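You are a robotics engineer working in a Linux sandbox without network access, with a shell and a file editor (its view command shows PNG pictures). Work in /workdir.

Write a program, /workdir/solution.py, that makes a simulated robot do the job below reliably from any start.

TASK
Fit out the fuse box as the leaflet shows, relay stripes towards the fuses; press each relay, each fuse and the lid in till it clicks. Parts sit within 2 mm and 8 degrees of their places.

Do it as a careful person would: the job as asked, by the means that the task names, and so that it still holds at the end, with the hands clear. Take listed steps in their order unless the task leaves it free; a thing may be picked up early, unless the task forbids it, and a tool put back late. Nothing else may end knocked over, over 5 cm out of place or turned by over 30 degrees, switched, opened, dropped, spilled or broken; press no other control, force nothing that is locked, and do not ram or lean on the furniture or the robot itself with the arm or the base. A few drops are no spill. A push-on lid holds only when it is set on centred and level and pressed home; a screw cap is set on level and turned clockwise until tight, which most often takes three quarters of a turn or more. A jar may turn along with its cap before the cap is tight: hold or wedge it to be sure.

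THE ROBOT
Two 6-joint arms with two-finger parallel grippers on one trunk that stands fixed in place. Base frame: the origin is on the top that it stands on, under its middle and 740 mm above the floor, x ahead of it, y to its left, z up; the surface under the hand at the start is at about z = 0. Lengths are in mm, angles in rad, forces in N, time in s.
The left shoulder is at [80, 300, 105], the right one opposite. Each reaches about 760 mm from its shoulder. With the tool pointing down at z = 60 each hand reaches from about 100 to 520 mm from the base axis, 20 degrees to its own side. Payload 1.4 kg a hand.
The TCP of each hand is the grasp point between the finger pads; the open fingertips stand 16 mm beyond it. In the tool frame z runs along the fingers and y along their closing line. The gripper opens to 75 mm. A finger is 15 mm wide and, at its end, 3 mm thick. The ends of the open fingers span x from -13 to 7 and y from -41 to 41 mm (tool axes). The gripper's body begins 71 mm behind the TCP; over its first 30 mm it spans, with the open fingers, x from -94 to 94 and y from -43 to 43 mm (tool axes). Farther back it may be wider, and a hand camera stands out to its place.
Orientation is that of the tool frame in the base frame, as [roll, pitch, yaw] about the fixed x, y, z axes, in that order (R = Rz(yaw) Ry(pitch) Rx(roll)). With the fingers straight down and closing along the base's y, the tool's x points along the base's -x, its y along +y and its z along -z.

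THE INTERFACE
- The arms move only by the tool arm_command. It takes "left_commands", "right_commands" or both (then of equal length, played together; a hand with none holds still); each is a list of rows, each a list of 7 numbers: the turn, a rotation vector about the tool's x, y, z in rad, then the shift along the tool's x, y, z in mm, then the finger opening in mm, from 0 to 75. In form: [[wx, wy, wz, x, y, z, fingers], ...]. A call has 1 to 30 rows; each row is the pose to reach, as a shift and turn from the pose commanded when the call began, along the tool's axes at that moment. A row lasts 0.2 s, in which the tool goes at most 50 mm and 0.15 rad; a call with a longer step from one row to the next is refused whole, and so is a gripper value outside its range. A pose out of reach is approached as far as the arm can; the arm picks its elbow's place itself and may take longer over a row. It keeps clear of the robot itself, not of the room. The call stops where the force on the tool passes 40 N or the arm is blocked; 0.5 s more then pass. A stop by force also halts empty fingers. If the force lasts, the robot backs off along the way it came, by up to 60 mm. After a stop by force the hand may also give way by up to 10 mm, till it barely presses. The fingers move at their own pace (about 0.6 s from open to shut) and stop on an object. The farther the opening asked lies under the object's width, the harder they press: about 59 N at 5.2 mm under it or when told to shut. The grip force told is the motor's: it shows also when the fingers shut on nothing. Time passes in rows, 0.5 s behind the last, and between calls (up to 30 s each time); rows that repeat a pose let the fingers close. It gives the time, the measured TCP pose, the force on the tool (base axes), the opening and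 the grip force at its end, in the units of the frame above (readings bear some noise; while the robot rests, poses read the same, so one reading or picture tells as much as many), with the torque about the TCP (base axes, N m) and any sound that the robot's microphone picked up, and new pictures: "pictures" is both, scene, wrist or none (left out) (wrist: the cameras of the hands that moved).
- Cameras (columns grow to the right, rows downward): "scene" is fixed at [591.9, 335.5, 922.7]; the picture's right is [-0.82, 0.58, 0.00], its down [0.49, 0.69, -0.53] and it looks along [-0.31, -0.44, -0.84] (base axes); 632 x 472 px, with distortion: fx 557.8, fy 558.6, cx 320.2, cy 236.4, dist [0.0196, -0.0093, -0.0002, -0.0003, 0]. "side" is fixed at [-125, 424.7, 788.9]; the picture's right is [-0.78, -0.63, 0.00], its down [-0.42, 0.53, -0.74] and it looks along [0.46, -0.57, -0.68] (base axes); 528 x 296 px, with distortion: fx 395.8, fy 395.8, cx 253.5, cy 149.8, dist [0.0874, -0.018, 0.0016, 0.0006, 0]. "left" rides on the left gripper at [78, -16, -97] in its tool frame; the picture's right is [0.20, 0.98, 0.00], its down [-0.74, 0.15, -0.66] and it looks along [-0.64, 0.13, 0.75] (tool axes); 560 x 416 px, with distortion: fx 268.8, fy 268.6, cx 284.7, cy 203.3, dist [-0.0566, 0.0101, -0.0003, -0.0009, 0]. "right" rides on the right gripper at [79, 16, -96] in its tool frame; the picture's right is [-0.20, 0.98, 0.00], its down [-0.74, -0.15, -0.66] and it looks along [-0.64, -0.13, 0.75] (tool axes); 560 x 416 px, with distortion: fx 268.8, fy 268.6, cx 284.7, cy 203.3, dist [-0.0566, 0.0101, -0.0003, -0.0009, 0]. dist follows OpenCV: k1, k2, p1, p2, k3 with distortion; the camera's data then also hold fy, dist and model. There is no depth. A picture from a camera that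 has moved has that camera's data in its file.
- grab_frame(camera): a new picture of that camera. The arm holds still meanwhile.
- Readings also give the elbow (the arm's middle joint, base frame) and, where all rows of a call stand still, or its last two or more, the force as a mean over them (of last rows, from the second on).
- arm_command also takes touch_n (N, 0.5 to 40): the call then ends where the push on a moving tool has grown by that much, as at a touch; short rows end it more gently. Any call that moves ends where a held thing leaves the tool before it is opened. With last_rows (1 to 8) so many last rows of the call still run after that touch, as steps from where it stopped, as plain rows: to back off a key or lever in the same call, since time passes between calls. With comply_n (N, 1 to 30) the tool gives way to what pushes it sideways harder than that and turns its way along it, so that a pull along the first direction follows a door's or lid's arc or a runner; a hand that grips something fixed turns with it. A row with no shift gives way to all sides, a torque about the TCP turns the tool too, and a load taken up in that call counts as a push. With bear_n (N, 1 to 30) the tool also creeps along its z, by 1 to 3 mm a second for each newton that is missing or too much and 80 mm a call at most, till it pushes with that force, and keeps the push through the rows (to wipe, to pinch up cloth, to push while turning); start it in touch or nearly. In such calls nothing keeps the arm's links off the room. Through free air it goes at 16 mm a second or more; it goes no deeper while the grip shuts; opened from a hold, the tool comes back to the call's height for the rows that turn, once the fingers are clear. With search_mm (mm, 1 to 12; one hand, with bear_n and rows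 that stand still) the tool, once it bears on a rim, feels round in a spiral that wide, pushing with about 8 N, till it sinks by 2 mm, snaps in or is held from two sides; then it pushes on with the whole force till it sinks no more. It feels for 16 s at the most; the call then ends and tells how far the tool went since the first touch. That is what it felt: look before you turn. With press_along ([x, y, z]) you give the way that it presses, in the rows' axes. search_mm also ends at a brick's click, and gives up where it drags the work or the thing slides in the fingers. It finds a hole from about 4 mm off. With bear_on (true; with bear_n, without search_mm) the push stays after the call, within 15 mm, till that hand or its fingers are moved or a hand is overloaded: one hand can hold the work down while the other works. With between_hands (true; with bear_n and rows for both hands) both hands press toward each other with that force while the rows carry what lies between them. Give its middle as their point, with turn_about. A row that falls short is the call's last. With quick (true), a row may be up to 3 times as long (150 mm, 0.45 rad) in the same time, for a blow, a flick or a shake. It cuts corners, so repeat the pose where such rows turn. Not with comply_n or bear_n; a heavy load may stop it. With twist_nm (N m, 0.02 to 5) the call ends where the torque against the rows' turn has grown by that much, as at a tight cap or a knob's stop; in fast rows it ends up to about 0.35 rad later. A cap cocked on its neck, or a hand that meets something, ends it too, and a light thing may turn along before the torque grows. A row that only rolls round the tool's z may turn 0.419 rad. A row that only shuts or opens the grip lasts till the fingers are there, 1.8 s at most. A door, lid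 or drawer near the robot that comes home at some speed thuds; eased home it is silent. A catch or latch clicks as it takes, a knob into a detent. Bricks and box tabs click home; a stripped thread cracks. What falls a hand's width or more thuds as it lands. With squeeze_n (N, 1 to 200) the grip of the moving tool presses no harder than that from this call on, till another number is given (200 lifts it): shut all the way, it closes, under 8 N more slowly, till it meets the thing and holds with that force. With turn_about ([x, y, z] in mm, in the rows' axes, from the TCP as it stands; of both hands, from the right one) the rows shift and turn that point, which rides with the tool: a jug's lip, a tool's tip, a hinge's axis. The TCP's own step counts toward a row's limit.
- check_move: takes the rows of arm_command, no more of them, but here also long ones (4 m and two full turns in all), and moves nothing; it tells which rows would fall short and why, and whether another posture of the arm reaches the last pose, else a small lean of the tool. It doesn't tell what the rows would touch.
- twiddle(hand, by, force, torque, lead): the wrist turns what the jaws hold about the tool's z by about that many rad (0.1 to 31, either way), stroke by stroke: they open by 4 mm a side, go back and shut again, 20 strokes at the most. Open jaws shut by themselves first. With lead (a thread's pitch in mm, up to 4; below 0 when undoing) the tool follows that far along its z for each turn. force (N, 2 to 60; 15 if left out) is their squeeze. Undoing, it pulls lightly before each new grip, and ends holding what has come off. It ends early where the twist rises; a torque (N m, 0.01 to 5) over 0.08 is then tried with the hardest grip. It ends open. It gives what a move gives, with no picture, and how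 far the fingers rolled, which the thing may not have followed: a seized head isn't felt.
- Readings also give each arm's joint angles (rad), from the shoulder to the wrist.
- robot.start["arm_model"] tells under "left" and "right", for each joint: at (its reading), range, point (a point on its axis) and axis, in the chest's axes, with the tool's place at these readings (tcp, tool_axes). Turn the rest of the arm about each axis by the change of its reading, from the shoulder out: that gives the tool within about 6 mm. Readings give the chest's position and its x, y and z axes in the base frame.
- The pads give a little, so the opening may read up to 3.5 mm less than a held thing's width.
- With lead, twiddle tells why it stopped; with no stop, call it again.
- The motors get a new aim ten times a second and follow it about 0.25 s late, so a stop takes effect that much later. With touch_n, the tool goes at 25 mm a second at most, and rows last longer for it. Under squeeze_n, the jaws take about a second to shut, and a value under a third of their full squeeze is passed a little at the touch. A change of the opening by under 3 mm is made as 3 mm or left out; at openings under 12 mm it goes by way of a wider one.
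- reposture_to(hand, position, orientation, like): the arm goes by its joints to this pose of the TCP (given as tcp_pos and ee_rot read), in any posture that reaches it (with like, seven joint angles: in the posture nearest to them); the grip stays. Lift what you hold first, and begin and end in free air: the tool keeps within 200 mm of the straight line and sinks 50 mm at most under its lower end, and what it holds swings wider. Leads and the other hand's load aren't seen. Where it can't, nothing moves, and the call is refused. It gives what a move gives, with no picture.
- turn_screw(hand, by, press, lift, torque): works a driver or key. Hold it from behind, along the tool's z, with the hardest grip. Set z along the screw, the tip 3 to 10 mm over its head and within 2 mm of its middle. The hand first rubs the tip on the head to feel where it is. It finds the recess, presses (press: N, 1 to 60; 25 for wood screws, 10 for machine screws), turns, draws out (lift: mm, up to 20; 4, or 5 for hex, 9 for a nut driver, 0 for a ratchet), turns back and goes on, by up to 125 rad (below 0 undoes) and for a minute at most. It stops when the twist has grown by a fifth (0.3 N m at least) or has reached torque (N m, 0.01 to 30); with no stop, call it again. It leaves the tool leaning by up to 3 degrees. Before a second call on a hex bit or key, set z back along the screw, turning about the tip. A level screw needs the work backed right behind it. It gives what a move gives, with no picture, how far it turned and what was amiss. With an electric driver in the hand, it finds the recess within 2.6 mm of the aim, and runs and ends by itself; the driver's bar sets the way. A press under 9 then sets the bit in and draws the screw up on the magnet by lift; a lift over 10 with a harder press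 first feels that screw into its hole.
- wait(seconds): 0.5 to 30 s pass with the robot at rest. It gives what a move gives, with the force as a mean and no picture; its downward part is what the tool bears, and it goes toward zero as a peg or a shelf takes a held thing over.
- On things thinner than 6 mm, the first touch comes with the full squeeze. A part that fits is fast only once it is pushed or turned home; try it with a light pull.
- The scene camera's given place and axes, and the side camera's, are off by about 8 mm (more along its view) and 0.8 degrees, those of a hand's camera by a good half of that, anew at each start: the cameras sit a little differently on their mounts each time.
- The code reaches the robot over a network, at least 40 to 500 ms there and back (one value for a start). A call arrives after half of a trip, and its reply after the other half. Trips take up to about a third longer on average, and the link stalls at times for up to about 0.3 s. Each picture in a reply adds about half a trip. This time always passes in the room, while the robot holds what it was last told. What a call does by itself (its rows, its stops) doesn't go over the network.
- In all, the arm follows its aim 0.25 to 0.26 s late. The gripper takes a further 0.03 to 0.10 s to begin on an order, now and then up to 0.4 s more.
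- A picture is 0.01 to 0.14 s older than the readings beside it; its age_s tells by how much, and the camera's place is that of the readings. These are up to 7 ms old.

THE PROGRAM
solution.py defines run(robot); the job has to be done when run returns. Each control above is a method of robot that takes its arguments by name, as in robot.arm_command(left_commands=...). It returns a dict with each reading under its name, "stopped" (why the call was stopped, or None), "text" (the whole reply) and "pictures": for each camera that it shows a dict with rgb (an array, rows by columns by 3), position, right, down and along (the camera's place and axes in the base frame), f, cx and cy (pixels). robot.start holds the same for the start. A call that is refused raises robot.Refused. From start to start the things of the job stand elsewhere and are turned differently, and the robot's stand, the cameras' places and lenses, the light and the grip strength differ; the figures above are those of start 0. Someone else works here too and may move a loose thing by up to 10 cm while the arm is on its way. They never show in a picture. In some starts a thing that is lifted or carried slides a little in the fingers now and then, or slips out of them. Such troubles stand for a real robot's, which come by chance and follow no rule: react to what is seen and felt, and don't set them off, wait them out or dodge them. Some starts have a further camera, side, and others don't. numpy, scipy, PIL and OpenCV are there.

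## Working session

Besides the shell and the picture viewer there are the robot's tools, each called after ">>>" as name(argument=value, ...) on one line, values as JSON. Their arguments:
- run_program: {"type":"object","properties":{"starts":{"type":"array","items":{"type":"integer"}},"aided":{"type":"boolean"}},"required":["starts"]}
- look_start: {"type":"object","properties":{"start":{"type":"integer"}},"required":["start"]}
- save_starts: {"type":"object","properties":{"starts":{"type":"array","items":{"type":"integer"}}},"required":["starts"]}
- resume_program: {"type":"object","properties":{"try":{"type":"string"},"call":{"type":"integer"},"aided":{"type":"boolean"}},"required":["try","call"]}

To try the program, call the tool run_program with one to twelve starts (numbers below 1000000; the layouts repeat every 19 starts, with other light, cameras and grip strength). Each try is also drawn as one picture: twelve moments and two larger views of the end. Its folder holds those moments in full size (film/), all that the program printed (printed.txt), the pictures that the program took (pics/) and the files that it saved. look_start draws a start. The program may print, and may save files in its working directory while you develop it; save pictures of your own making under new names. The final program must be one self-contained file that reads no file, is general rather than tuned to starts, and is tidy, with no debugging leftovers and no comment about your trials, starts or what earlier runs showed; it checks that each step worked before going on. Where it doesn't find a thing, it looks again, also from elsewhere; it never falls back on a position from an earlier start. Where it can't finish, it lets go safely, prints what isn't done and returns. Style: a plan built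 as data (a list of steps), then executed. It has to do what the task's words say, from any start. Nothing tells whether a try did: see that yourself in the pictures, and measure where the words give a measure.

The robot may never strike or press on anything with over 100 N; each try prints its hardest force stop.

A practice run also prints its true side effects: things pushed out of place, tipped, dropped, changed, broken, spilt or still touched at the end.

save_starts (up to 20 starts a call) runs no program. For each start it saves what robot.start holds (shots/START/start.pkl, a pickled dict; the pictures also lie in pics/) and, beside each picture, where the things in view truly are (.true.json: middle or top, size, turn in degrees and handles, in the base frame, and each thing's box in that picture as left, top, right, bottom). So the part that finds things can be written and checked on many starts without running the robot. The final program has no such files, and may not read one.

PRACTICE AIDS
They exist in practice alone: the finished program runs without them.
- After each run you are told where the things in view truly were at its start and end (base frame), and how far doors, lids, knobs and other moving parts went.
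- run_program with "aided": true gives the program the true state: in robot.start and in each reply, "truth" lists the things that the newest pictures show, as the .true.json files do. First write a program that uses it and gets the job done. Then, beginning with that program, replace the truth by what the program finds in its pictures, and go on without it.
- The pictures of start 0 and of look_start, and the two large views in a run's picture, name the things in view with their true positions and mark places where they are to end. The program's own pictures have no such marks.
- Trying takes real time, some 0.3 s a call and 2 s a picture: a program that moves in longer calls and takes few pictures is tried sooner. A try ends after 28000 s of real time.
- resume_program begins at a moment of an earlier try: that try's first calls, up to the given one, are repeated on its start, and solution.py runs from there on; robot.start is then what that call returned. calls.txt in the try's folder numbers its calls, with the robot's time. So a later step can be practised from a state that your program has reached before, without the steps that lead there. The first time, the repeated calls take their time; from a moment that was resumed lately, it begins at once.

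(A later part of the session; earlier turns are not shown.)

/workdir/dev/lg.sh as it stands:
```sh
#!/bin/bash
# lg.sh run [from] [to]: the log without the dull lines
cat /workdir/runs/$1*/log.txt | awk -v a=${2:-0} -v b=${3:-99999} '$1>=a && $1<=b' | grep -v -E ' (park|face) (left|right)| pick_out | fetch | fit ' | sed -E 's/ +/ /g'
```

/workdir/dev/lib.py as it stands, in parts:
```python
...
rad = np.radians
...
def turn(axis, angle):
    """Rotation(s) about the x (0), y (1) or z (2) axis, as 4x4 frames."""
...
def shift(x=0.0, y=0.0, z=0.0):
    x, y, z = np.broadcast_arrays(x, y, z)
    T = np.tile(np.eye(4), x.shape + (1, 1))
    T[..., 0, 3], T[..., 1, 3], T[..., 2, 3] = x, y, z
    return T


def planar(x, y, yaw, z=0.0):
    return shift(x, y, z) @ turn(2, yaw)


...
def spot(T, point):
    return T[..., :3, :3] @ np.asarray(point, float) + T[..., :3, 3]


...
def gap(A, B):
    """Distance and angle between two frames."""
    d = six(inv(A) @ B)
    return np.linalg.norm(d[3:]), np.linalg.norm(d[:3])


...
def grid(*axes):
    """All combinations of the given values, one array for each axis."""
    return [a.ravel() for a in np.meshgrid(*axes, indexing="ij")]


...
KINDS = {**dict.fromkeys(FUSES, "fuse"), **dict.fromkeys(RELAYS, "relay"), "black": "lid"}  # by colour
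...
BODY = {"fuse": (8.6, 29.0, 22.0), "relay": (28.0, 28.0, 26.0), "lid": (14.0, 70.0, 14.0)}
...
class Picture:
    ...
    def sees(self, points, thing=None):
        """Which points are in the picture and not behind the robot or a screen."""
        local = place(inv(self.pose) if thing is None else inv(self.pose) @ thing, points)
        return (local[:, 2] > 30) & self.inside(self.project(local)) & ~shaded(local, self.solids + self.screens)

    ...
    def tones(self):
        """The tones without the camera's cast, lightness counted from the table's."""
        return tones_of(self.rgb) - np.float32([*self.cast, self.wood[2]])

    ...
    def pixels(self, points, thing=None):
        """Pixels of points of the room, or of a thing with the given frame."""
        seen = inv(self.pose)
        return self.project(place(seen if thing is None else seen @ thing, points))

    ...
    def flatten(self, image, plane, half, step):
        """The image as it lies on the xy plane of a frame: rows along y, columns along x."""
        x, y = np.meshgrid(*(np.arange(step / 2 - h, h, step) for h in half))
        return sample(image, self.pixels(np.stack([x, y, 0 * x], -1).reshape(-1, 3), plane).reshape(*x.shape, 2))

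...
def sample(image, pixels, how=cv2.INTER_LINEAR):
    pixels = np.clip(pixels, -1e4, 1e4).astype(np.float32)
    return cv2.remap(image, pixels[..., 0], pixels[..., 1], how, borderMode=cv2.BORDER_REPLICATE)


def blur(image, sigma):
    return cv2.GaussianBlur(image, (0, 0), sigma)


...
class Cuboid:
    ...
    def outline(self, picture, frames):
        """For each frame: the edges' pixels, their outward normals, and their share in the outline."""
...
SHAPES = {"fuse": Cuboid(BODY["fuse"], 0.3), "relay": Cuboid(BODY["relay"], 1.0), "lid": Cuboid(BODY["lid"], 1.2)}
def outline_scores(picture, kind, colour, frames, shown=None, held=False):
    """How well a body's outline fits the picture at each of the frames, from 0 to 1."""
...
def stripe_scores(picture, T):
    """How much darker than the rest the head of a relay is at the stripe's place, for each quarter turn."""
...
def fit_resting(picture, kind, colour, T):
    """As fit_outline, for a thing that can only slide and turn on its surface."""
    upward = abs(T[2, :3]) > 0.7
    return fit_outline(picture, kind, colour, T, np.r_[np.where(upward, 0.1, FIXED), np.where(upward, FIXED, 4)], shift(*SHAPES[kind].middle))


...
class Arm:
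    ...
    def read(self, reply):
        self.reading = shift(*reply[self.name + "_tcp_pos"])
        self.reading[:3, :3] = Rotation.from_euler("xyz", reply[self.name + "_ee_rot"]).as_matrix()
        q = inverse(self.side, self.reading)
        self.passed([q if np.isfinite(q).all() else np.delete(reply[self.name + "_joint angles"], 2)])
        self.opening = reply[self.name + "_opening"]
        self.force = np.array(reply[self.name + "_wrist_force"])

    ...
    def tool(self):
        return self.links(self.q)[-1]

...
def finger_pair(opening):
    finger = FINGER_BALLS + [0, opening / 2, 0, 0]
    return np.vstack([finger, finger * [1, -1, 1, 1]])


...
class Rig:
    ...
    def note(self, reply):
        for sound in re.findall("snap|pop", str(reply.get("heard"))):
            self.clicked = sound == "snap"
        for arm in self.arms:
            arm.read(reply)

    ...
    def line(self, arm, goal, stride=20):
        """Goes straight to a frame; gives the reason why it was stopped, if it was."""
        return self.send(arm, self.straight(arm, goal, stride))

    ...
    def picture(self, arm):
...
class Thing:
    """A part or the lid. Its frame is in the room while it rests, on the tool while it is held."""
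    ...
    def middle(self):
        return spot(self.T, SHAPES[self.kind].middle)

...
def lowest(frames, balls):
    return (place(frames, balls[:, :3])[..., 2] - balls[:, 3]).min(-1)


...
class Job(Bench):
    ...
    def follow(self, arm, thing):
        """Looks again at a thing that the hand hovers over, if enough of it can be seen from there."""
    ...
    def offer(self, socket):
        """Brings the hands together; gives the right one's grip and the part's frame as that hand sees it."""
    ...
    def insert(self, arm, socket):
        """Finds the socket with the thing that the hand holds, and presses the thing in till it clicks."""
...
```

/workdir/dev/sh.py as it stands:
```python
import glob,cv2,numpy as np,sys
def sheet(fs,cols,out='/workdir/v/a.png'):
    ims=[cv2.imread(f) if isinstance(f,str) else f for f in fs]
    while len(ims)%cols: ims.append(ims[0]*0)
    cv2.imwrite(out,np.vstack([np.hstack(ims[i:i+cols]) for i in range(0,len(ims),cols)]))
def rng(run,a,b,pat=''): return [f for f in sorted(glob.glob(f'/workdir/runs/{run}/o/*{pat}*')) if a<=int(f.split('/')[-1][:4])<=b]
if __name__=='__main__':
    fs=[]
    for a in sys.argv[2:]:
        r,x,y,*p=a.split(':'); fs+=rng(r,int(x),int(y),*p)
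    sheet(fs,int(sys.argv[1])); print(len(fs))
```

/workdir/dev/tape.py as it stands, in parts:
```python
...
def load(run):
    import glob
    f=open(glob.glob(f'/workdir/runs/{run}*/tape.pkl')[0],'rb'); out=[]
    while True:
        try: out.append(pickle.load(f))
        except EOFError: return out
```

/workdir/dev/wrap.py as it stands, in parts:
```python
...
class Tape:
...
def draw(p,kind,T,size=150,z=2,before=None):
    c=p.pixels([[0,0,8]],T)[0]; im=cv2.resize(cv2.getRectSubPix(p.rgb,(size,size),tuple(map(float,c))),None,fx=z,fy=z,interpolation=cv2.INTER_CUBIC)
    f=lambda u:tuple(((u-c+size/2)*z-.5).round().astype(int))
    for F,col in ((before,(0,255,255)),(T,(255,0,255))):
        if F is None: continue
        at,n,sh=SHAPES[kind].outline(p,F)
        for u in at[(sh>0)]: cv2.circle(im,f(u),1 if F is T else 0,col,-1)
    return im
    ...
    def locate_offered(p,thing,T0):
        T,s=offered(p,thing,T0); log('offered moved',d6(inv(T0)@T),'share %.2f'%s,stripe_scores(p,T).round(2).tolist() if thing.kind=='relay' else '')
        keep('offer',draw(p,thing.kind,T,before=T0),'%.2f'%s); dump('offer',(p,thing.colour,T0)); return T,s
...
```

View /workdir/v/a.png

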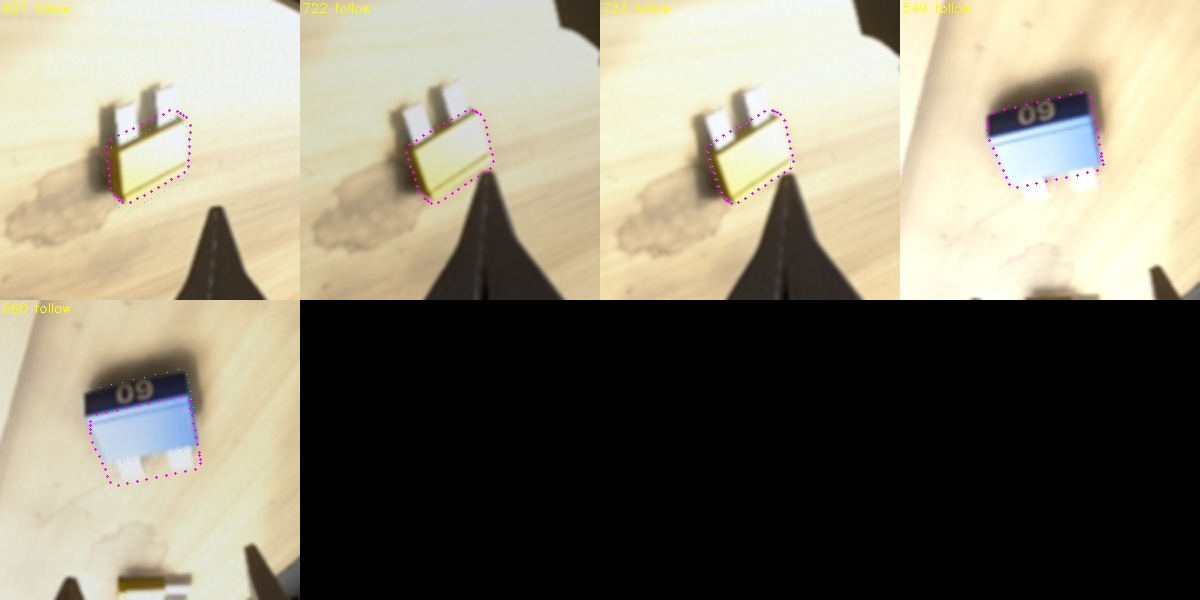

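```bash
cd /workdir; cat > /tmp/t.py <<'E'
import sys,pickle,glob,json
sys.path.insert(0,'/workdir/dev')
from wrap import *
R='/workdir/runs/033_start32/'
f=sorted(glob.glob(R+'d/*state9.pkl'))[0]
k,n,job=pickle.load(open(f,'rb'))
tape={}
with open(R+'tape.pkl','rb') as f:
    while True:
        try: r=pickle.load(f)
        except EOFError: break
        tape[r[0]]=r
for c in list(range(634,644))+list(range(730,739)):
    n,name,kw,r=tape[c]
    if name=='arm_command':
        job.note(r); a=job.right
        tr=[t['centre'] for t in r.get('truth',[]) if t['name']=='yellow fuse']
        print(c,len(kw.get('right_commands',[])),'tip',spot(a.tool,[0,0,16]),'low %.1f'%lowest(a.tool,finger_pair(0)),'z',a.tool[:3,2].round(2).tolist(),'F',a.force,'q',a.q.round(2).tolist(),r['stopped'],tr)
    else: print(c,name,[t['centre'] for t in r.get('truth',[]) if t['name']=='yellow fuse'])
E
python3 /tmp/t.py
```

```text
634 check_move [[313.0, 2.0, 55.0], [146.0, 286.0, 4.0]]
635 check_move [[313.0, 2.0, 55.0], [146.0, 286.0, 4.0]]
636 25 tip [137.3 261.1  55.9] low 53.2 z [-0.05, 0.72, -0.69] F [ 0.4 -6.   0.2] q [1.32, 0.59, 1.5, 0.23, 1.35, 0.88] None [[313.0, 2.0, 55.0], [146.0, 286.0, 4.0]]
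637 grab_frame [[313.0, 2.0, 55.0], [146.0, 286.0, 4.0]]
638 14 tip [133.9 259.8  30.2] low 27.5 z [-0.06, 0.72, -0.69] F [-0.1  0.4 -0.2] q [1.32, 0.63, 1.55, 0.15, 1.34, 0.87] None [[313.0, 2.0, 55.0], [146.0, 286.0, 4.0]]
639 17 tip [134.  259.7   7.2] low 4.5 z [-0.06, 0.72, -0.69] F [-0.3 -2.2 -0.2] q [1.32, 0.66, 1.59, 0.07, 1.34, 0.87] None [[313.0, 2.0, 55.0], [146.0, 286.0, 4.0]]
640 9 tip [152.8 298.2   9.3] low 6.6 z [-0.06, 0.72, -0.69] F [-0.7 -2.7 -0.2] q [1.3, 0.81, 1.32, 0.19, 1.33, 0.86] None [[313.0, 2.0, 55.0], [147.0, 288.0, 4.0]]
641 4 tip [151.6 295.    9.8] low 7.0 z [-0.06, 0.73, -0.68] F [1.6 3.1 0. ] q [1.31, 0.79, 1.35, 0.16, 1.33, 0.86] None [[313.0, 2.0, 55.0], [147.0, 288.0, 4.0]]
642 5 tip [149.9 289.5  53.4] low 50.8 z [-0.07, 0.71, -0.7] F [ 1.4  7.4 -0.1] q [1.3, 0.74, 1.25, 0.35, 1.32, 0.86] None [[313.0, 2.0, 55.0], [147.0, 288.0, 4.0]]
643 1 tip [150.  290.3  62.2] low 59.5 z [-0.07, 0.71, -0.7] F [ 2.6  7.3 -0.2] q [1.31, 0.74, 1.22, 0.38, 1.33, 0.86] None [[313.0, 2.0, 55.0], [147.0, 288.0, 4.0]]
730 check_move [[313.0, 2.0, 55.0], [147.0, 288.0, 4.0]]
731 check_move [[313.0, 2.0, 55.0], [147.0, 288.0, 4.0]]
732 25 tip [136.2 262.2  55.4] low 53.7 z [-0.13, 0.64, -0.76] F [-2.2 -3.5 -0.4] q [1.28, 0.69, 1.31, 0.46, 1.27, 1.08] None [[313.0, 2.0, 55.0], [147.0, 288.0, 4.0]]
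733 grab_frame [[313.0, 2.0, 55.0], [147.0, 288.0, 4.0]]
734 14 tip [135.3 261.6  29.8] low 28.2 z [-0.13, 0.63, -0.76] F [ 0.5 -0.1 -0.3] q [1.29, 0.71, 1.38, 0.38, 1.27, 1.1] None [[313.0, 2.0, 55.0], [147.0, 288.0, 4.0]]
735 17 tip [135.3 261.7   3.2] low 1.6 z [-0.13, 0.63, -0.76] F [ 0.2 -0.5  0.5] q [1.29, 0.75, 1.43, 0.29, 1.27, 1.09] None [[313.0, 2.0, 55.0], [147.0, 288.0, 4.0]]
736 9 tip [154.5 299.8   5.7] low 4.0 z [-0.13, 0.64, -0.76] F [-2.5 -7.1  0. ] q [1.27, 0.92, 1.1, 0.44, 1.26, 1.08] None [[313.0, 2.0, 55.0], [167.0, 298.0, 4.0]]
737 3 tip [152.8 294.6   3.1] low 1.4 z [-0.13, 0.64, -0.76] F [1.1 4.5 0.1] q [1.28, 0.9, 1.16, 0.41, 1.26, 1.08] None [[313.0, 2.0, 55.0], [166.0, 297.0, 4.0]]
738 5 tip [150.8 291.9  50.3] low 48.7 z [-0.13, 0.63, -0.77] F [ 2.1  4.3 -1.1] q [1.28, 0.85, 1.04, 0.58, 1.26, 1.08] None [[313.0, 2.0, 55.0], [166.0, 297.0, 4.0]]
```

```bash
cd /workdir; dev/lg.sh 033_start32 277 350 | grep -E 'offered|held' | cut -c1-170; python3 dev/sh.py 3 033_start32:277:350:offer
```

```text
 285 566.9 held teal moved [-0. -0. 0. -0.3 -0.1 -0.3] share 0.76 at [294.3 328.7 69.6] true teal relay [289. 331. 70.]
 289 572.6 held teal moved [-0. -0. 0. -0.2 0.1 -0.2] share 0.60 at [190.9 -12.7 156.7] true teal relay [193. -8. 152.]
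 293 580.0 offered moved [ 0. 0. 0. -0.6 -1.8 -2.7] share 0.61 [-0.03, -0.16, -0.12, 0.03]
 310 620.5 held teal moved [-0. -0. 0. 0.5 -0.1 0.5] share 0.76 at [195.3 27. 67.6] true teal relay [198. 34. 68.]
 312 623.4 held teal moved [-0. -0. 0. -0. 0.2 -0. ] share 0.75 at [193.3 18.3 109.7] true teal relay [193. 24. 105.]
 316 630.6 offered moved [-0. 0. -0. -1.2 -2.2 -3.4] share 0.72 [-0.04, -0.16, -0.17, 0.04]
 339 679.9 held teal moved [-0. 0. 0. -0.3 -0.2 -0.2] share 0.85 at [195.9 28.2 69. ] true teal relay [193. 34. 68.]
 341 683.5 held teal moved [-0. 0. 0. 0. 0. 0.] share 0.64 at [191.7 9.1 104.8] true teal relay [190. 14. 102.]
 345 690.7 offered moved [-0. -0. -0. -1.6 0.2 -0.1] share 0.75 [-0.34, -0.35, 0.3, -0.3]
3
```

View /workdir/v/a.png

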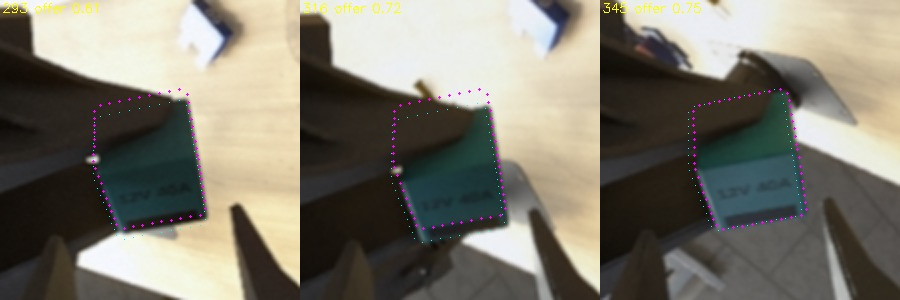

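```bash
cd /workdir; cat > dev/t_stripe.py <<'E'
import sys,pickle,glob,json
sys.path.insert(0,'/workdir/dev')
from wrap import *
from sh import sheet
ims=[];rows=[]
for f in sorted(glob.glob('/workdir/runs/0[23]*/d/*offer.pkl')):
    p,colour,T0=pickle.load(open(f,'rb'))
    if KINDS[colour]!='relay': continue
    T,s=locate_offered(p,Thing(colour,T0),T0)
    a,b=stripe_scores(p,T),stripe_scores(p,T0)
    rows.append((a.max(),b.max(),a.argmax()==b.argmax(),gap(T,T0)[0]))
    if a.max()<0.25 or (b.max()>0.1 and a.argmax()!=b.argmax()):
        print(f[14:25],f[-14:-10],colour,'fit',a.argmax(),'%.2f'%a.max(),'prior',b.argmax(),'%.2f'%b.max(),'moved %.1f share %.2f'%(gap(T,T0)[0],s))
        im=draw(p,'relay',T,110,2,T0); im=(255*(im/255)**.7).astype(np.uint8); cv2.putText(im,'%s %s'%(f[15:25],f[-14:-10]),(2,12),0,.4,(255,255,0),1); ims.append(im[...,::-1])
rows=np.array(rows); print(len(rows),np.percentile(rows[:,0],[5,10,25,50]).round(2).tolist(),np.percentile(rows[:,3],[50,90,100]))
sheet(ims[:30],6)
E
python3 dev/t_stripe.py
```

```text
028_start0/ 0251 grey fit 0 0.59 prior 1 0.19 moved 2.8 share 0.88
028_start2/ 0176 white fit 0 1.05 prior 1 0.13 moved 3.1 share 0.84
029_start1/ 0120 grey fit 0 0.14 prior 2 0.02 moved 2.1 share 0.87
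029_start1/ 0457 grey fit 0 0.33 prior 1 0.11 moved 2.2 share 0.74
031_start1/ 0124 grey fit 0 0.22 prior 0 0.09 moved 0.5 share 0.76
031_start1/ 0294 teal fit 0 0.19 prior 1 0.20 moved 3.2 share 0.61
032_start24 0124 grey fit 0 0.50 prior 1 0.20 moved 3.9 share 0.86
032_start24 0179 grey fit 0 0.63 prior 1 0.12 moved 3.0 share 0.82
032_start27 0250 grey fit 0 0.49 prior 1 0.15 moved 1.8 share 0.89
032_start27 0305 teal fit 2 0.09 prior 1 0.10 moved 6.2 share 0.80
033_start31 0186 white fit 2 0.54 prior 0 1.35 moved 4.3 share 0.76
033_start32 0293 teal fit 3 0.03 prior 3 0.02 moved 3.3 share 0.61
033_start32 0316 teal fit 3 0.04 prior 2 0.21 moved 4.2 share 0.72
033_start33 0128 grey fit 0 0.75 prior 1 0.17 moved 2.4 share 0.78
124 [0.26, 0.33, 0.48, 0.57] [1.8 3.3 6.2]
```

View /workdir/v/a.png

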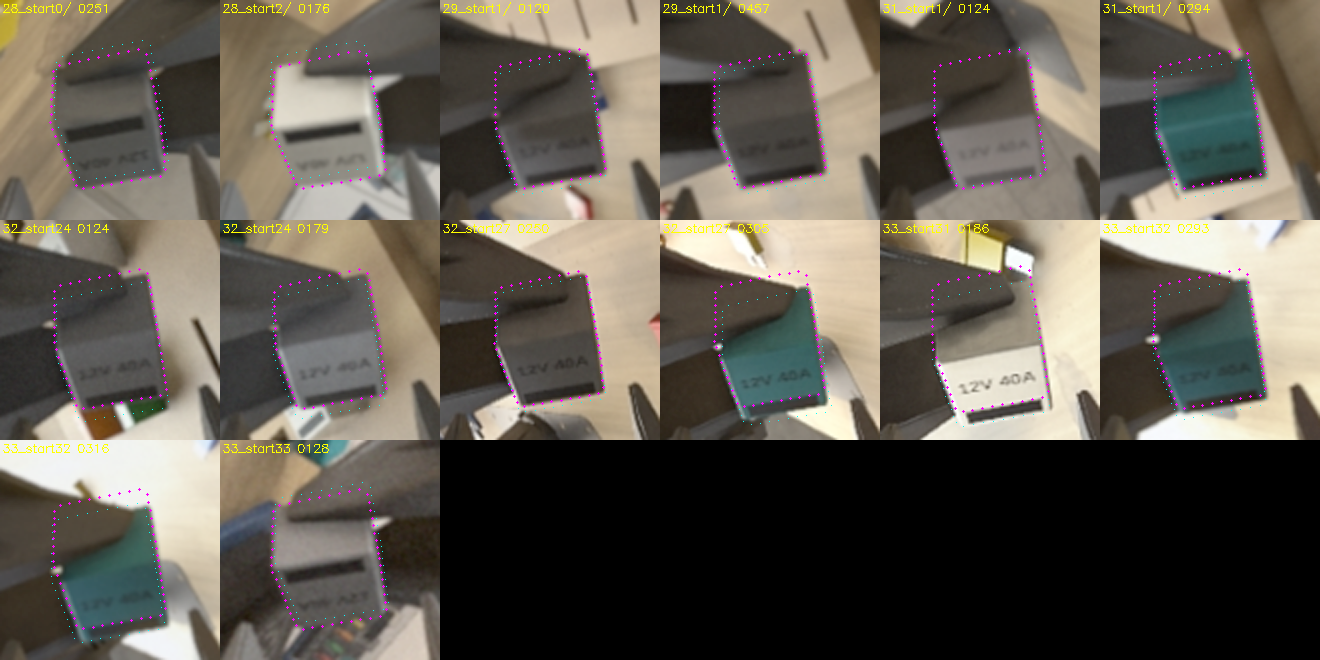

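```bash
cd /workdir; cat > /tmp/t.py <<'E'
import sys,pickle,glob,json
sys.path.insert(0,'/workdir/dev')
from wrap import *
from sh import sheet
ims=[]
for f in sorted(glob.glob('/workdir/runs/0[23]*/d/*offer.pkl')):
    p,colour,T0=pickle.load(open(f,'rb'))
    if KINDS[colour]!='relay': continue
    T,s=locate_offered(p,Thing(colour,T0),T0)
    a=stripe_scores(p,T)
    if a.max()>0.7 and len(ims)<12:
        im=p.flatten(p.rgb,T@turn(2,a.argmax()*math.pi/2)@shift(z=26),(20,20),0.2)[...,::-1].copy()
        for k in range(0,201,25): cv2.line(im,(k,0),(k,6),(0,0,255)); cv2.line(im,(0,k),(6,k),(0,0,255))
        ims.append(im)
sheet(ims,6)
E
python3 /tmp/t.py
```

```text
(no output)
```

View /workdir/v/a.png

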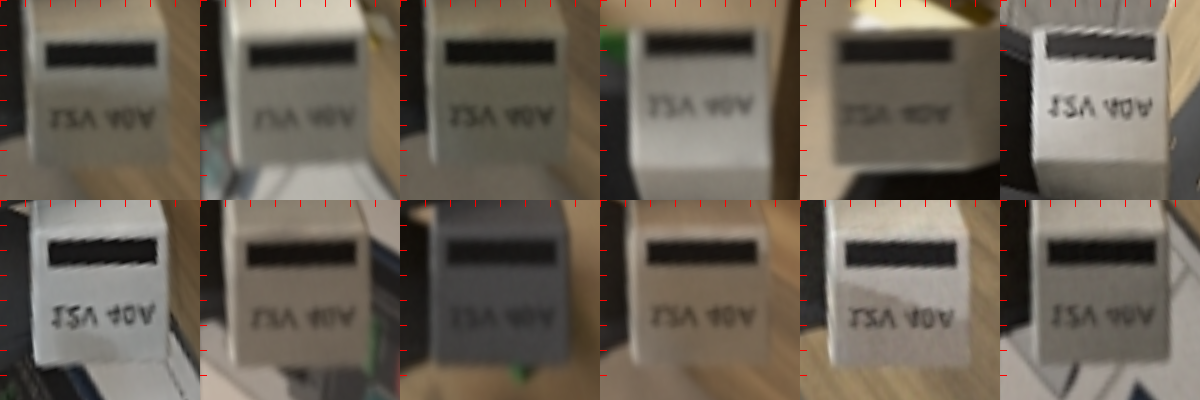

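```bash
cd /workdir; cat > dev/t_stripe.py <<'E'
import sys,pickle,glob,json
sys.path.insert(0,'/workdir/dev')
from wrap import *
from sh import sheet
def find_stripe(picture, T, play):
    slips = np.arange(-play, play + 0.1, 0.75)
    x, y, quarters = grid(slips, slips, np.arange(4))
    frames = T @ planar(x, y, quarters * math.pi / 2)
    light = blur(picture.tones[..., 2], 0.4)
    def patch(xs, ys):
        return sample(light, picture.pixels(np.stack(grid(xs, ys, [BODY["relay"][2]]), -1), frames)).mean(1)
    bar = np.max([patch([x - 2, x, x + 2], [-10.5, -8.5]) for x in (-7, 0, 7)], 0)
    ends = np.min([patch([x], [-10.5, -9.5, -8.5]) for x in (-12.4, 12.4)], 0)
    inner = np.min([patch([x - 3, x, x + 3], [-5, -3]) for x in (-5, 5)], 0)
    scores = np.minimum(inner - bar, 2 * (ends - bar)) + 0.2*(ends-bar)
    return scores.reshape(-1,4).max(0), np.r_[x[scores.argmax()],y[scores.argmax()]]
ims=[];rows=[]
for f in sorted(glob.glob('/workdir/runs/0[23]*/d/*offer.pkl')):
    p,colour,T0=pickle.load(open(f,'rb'))
    if KINDS[colour]!='relay': continue
    T,s=locate_offered(p,Thing(colour,T0),T0)
    a=stripe_scores(p,T); b,off=find_stripe(p,T,7.5); o=np.sort(b)
    rows.append((o[-1],o[-2],np.linalg.norm(off)))
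    if o[-1]-o[-2]<0.25 or a.argmax()!=b.argmax() or np.linalg.norm(off)>2.5:
        print(f[14:25],f[-14:-10],colour,'old',a.argmax(),'%.2f'%a.max(),'new',b.argmax(),b.round(2).tolist(),off,'share %.2f'%s)
        im=draw(p,'relay',T@shift(*off),110,2,T); im=(255*(im/255)**.7).astype(np.uint8); cv2.putText(im,'%s %s'%(f[15:25],f[-14:-10]),(2,12),0,.4,(255,255,0),1); ims.append(im[...,::-1])
rows=np.array(rows); print(len(rows),np.percentile(rows[:,0],[0,5,10,25,50]).round(2).tolist(),np.percentile(rows[:,1],[50,90,95,100]).round(2).tolist(),np.percentile(rows[:,2],[50,90,100]))
sheet(ims[:30],6)
E
python3 dev/t_stripe.py
```

```text
028_start0/ 0121 grey old 3 0.54 new 3 [0.019999999552965164, 0.33000001311302185, -0.17000000178813934, 0.5600000023841858] [ 0.  -0.8] share 0.71
028_start0/ 0130 grey old 0 0.48 new 0 [0.5600000023841858, 0.009999999776482582, 0.46000000834465027, -0.10000000149011612] [-0.8  0. ] share 0.70
028_start2/ 0232 grey old 2 0.33 new 1 [0.18000000715255737, 0.7799999713897705, 0.4399999976158142, -0.07000000029802322] [ 7.5 -6. ] share 0.58
029_start0/ 0179 grey old 0 0.61 new 0 [0.8100000023841858, -0.1599999964237213, 0.05999999865889549, 0.6299999952316284] [0.8 0.8] share 0.77
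029_start1/ 0120 grey old 0 0.14 new 0 [0.46000000834465027, -0.009999999776482582, 0.09000000357627869, 0.3100000023841858] [ 1.5 -0.8] share 0.87
029_start1/ 0457 grey old 0 0.33 new 0 [0.3400000035762787, -0.029999999329447746, 0.15000000596046448, -0.03999999910593033] [ 0.8 -0.8] share 0.74
029_start3/ 0391 teal old 0 0.45 new 3 [0.7699999809265137, -0.12999999523162842, 0.23000000417232513, 0.7900000214576721] [-7.5 -5.2] share 0.93
031_start1/ 0124 grey old 0 0.22 new 3 [0.4000000059604645, -0.009999999776482582, 0.17000000178813934, 0.47999998927116394] [-6.8  4.5] share 0.76
031_start1/ 0251 grey old 0 0.28 new 0 [0.28999999165534973, 0.009999999776482582, 0.12999999523162842, -0.05999999865889549] [ 1.5 -0.8] share 0.92
031_start1/ 0294 teal old 0 0.19 new 0 [0.3499999940395355, 0.0, 0.15000000596046448, -0.0] [ 0.8 -2.2] share 0.61
032_start21 0326 grey old 0 0.64 new 0 [0.9399999976158142, -0.11999999731779099, 0.1599999964237213, 0.9200000166893005] [0.  0.8] share 0.89
032_start22 0465 grey old 0 0.56 new 0 [0.8500000238418579, -0.09000000357627869, 0.1899999976158142, 0.7699999809265137] [0.  0.8] share 0.81
032_start22 0526 teal old 0 0.57 new 0 [0.7300000190734863, -0.12999999523162842, 0.15000000596046448, 0.6399999856948853] [0. 0.] share 0.91
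032_start25 0126 grey old 2 0.33 new 1 [0.10000000149011612, 0.5699999928474426, 0.44999998807907104, -0.05000000074505806] [ 6.8 -6.8] share 0.75
032_start25 0476 grey old 2 0.33 new 1 [0.10000000149011612, 0.5799999833106995, 0.4399999976158142, -0.05000000074505806] [ 6.8 -5.2] share 0.77
032_start26 0251 grey old 0 0.65 new 0 [0.8299999833106995, -0.03999999910593033, 0.17000000178813934, 0.6399999856948853] [0.8 0.8] share 0.79
032_start26 0299 teal old 2 0.35 new 2 [0.10000000149011612, 0.4699999988079071, 0.49000000953674316, -0.07999999821186066] [-0.8 -0.8] share 0.58
032_start27 0118 grey old 2 0.66 new 1 [0.14000000059604645, 0.8899999856948853, 0.8299999833106995, -0.20000000298023224] [7.5 2.2] share 0.86
032_start27 0127 grey old 0 0.41 new 3 [0.5199999809265137, 0.029999999329447746, 0.10000000149011612, 0.75] [-6.   3.8] share 0.80
032_start27 0305 teal old 2 0.09 new 0 [0.4399999976158142, -0.0, 0.3100000023841858, 0.1899999976158142] [ 0.8 -6.8] share 0.80
032_start28 0346 teal old 0 0.52 new 3 [0.5899999737739563, -0.05999999865889549, 0.14000000059604645, 0.7200000286102295] [-7.5  7.5] share 0.79
033_start29 0117 grey old 0 0.67 new 3 [0.8500000238418579, 0.029999999329447746, 0.17000000178813934, 0.8700000047683716] [-7.5 -6. ] share 0.82
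033_start31 0186 white old 2 0.54 new 0 [1.590000033378601, 0.029999999329447746, 0.029999999329447746, -0.019999999552965164] [ 0.  -6.8] share 0.76
033_start32 0186 white old 0 1.17 new 0 [1.4299999475479126, -0.23999999463558197, 0.1899999976158142, 1.2200000286102295] [0. 0.] share 0.77
033_start32 0293 teal old 3 0.03 new 1 [0.029999999329447746, 0.38999998569488525, 0.3100000023841858, 0.019999999552965164] [ 6.8 -2.2] share 0.61
033_start32 0316 teal old 3 0.04 new 2 [0.25999999046325684, 0.09000000357627869, 0.2800000011920929, 0.03999999910593033] [0. 6.] share 0.72
033_start32 0355 teal old 0 0.55 new 0 [0.6899999976158142, 0.47999998927116394, 0.1599999964237213, 0.25999999046325684] [0. 0.] share 0.84
033_start33 0188 white old 0 1.32 new 3 [1.4600000381469727, -0.14000000059604645, 0.20000000298023224, 1.4700000286102295] [-7.5 -7.5] share 0.79
033_start35 0134 grey old 1 0.38 new 1 [0.03999999910593033, 1.0399999618530273, 0.019999999552965164, 0.14000000059604645] [ 7.5 -6.8] share 0.89
033_start35 0354 teal old 0 0.55 new 0 [0.7599999904632568, -0.10000000149011612, 0.1899999976158142, 0.6499999761581421] [0. 0.] share 0.98
033_start36 0122 grey old 2 0.68 new 2 [0.1899999976158142, 0.6299999952316284, 0.8799999952316284, -0.1599999964237213] [ 0.  -0.8] share 0.84
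033_start36 0131 grey old 0 0.50 new 0 [0.6299999952316284, -0.09000000357627869, 0.18000000715255737, 0.5899999737739563] [0.8 0. ] share 0.82
033_start36 0309 teal old 0 0.37 new 0 [0.4000000059604645, -0.009999999776482582, 0.17000000178813934, 0.07999999821186066] [0. 0.] share 0.90
033_start37 0118 grey old 2 0.45 new 1 [0.1599999964237213, 0.9599999785423279, 0.6000000238418579, -0.10000000149011612] [ 6.8 -4.5] share 0.57
033_start37 0324 teal old 2 0.29 new 2 [0.09000000357627869, 0.3400000035762787, 0.3700000047683716, -0.05000000074505806] [-1.5  0.8] share 0.77
124 [0.28, 0.39, 0.44, 0.65, 0.8] [0.2, 0.62, 0.77, 1.46] [ 0.8  7.  10.6]
```

View /workdir/v/a.png

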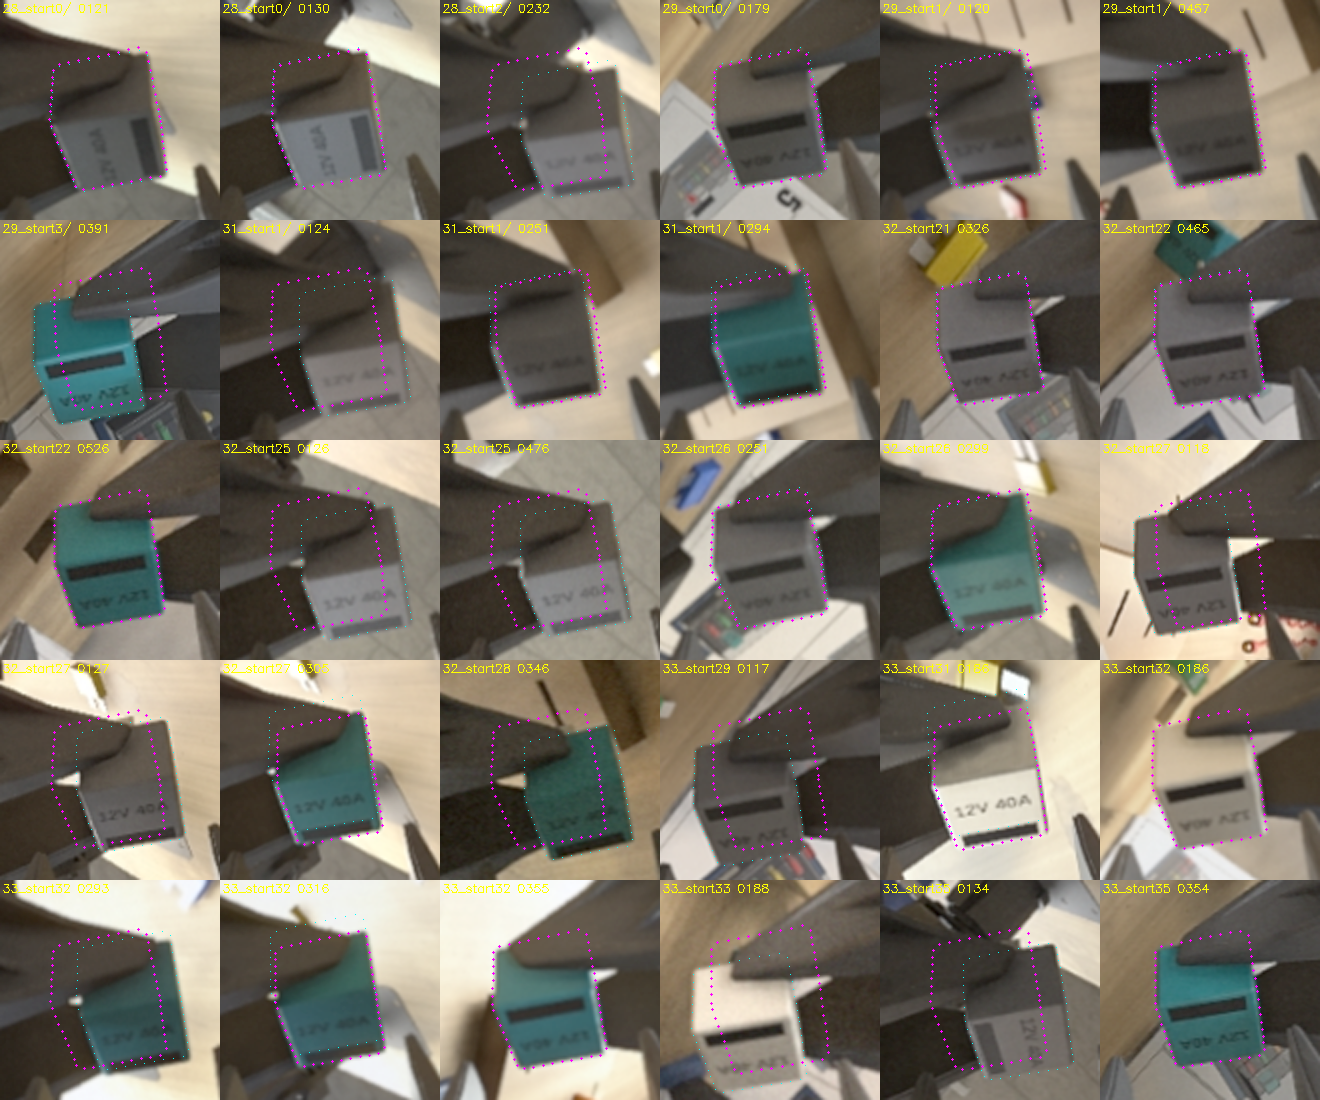

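```bash
cd /workdir; python3 - <<'E'
s=open('dev/t_stripe.py').read()
a=s.index('def find_stripe'); b=s.index('ims=[];rows')
s=s[:a]+'''def find_stripe(picture, T, play):
    x, y, quarters = grid(np.arange(-1.5, 1.6, 0.5), np.arange(-play, play + 0.1, 0.4), np.arange(4))
    frames = picture.pose @ shift(x, y) @ inv(picture.pose) @ T @ turn(2, quarters * math.pi / 2)
    def patch(xs, ys):
        return sample(picture.tones[..., 2], picture.pixels(np.stack(grid(xs, ys, [BODY["relay"][2]]), -1), frames)).mean(1)
    bar = np.max([patch([x - 2, x, x + 2], [-10.5, -8.5]) for x in (-7, 0, 7)], 0)
    ends = np.min([patch([x], [-10.5, -9.5, -8.5]) for x in (-12.4, 12.4)], 0)
    inner = np.min([patch([x - 3, x, x + 3], [-5, -3]) for x in (-5, 5)], 0)
    text = patch(np.arange(-8,9,2), [2,4])
    scores = np.min([inner - bar, 2 * (ends - bar), 3*(text-bar)],0) + 0.2*(ends-bar)
    return scores.reshape(-1,4).max(0), np.r_[x[scores.argmax()],y[scores.argmax()]],frames[scores.argmax()]
'''+s[b:]
s=s.replace('b,off=find_stripe(p,T,7.5)','b,off,F=find_stripe(p,T,6)').replace("T@shift(*off)","F").replace('b.round(2).tolist()',"(b*100).round().astype(int)")
open('dev/t_stripe.py','w').write(s)
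E
python3 dev/t_stripe.py
```

```text
031_start1/ 0124 grey old 0 0.22 new 0 [ 41  -8  17 -30] [1.5 0.4] share 0.76
032_start27 0305 teal old 2 0.09 new 0 [ 44  -2   9 -40] [1.5 4.4] share 0.80
033_start31 0186 white old 2 0.54 new 0 [161 -45   3 -53] [1.  4.4] share 0.76
033_start32 0293 teal old 3 0.03 new 2 [  2 -50  34   0] [1.5 2. ] share 0.61
033_start32 0316 teal old 3 0.04 new 2 [ -2 -40  30   0] [1.5 4. ] share 0.72
124 [0.3, 0.4, 0.44, 0.63, 0.8] [-0.04, 0.07, 0.08, 0.17] [0.6 1.1 4.6]
```

View /workdir/v/a.png

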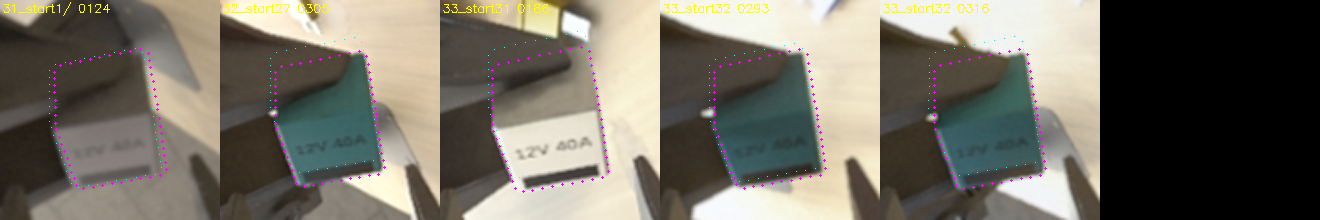

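```bash
cd /workdir; cat > /tmp/t.py <<'E'
import sys,pickle,glob,json
sys.path.insert(0,'/workdir/dev')
from wrap import *
from sh import sheet
rows=[];ims=[]
for f in sorted(glob.glob('/workdir/runs/03[23]*/d/*follow.pkl')):
    p,colour,T0=pickle.load(open(f,'rb')); th=Thing(colour,T0); shape=SHAPES[th.kind]
    shown, shares = p.sees(shape.points + 0.5 * shape.signs * [1, 0, 1], th.T), shape.outline(p, th.T)[2]
    if shares @ shown < 0.4 * shares.sum(): continue
    x, y, yaw = grid(*[np.arange(-7.5, 7.6, 1.25)] * 2, rad(np.arange(-6, 7, 3)))
    frames = planar(th.middle[0] + x, th.middle[1] + y, yaw) @ shift(*-th.middle[:2]) @ th.T
    scores = outline_scores(p, th.kind, colour, frames, shown) - 0.008 * np.hypot(x, y)
    T, share = fit_resting(p, th.kind, colour, frames[scores.argmax()])
    near=p.flatten(p.rgb,shift(*th.middle),(25,25),2)
    glare=(near.max(2)>245).mean(); mv=np.linalg.norm(spot(T,shape.middle)-th.middle)
    rows.append((glare,mv,share))
    if mv>5 or share<0.42:
        print(f[14:25],f[-15:-11],colour,p.hand,'glare %.2f moved %.1f share %.2f'%(glare,mv,share))
        im=draw(p,th.kind,T,110,2,T0); cv2.putText(im,'%s %s'%(f[15:25],f[-15:-11]),(2,12),0,.4,(255,0,0),1); ims.append(im[...,::-1])
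rows=np.array(rows); print(len(rows),[(rows[:,0]>g).sum() for g in (.1,.2,.3,.5)])
sheet(ims[:24],6)
E
python3 /tmp/t.py
```

```text
032_start26 0500 blue right glare 0.14 moved 2.5 share 0.35
032_start27 0337 red left glare 0.00 moved 0.0 share 0.00
032_start28 0453 yellow left glare 0.00 moved 0.0 share 0.00
033_start32 0549 blue right glare 0.67 moved 8.3 share 0.20
033_start32 0560 blue right glare 0.00 moved 9.0 share 0.32
033_start32 0722 yellow right glare 0.00 moved 1.7 share 0.29
033_start32 0733 yellow right glare 0.39 moved 0.8 share 0.39
033_start36 0101 grey left glare 0.00 moved 0.5 share 0.10
372 [np.int64(58), np.int64(42), np.int64(22), np.int64(8)]
```

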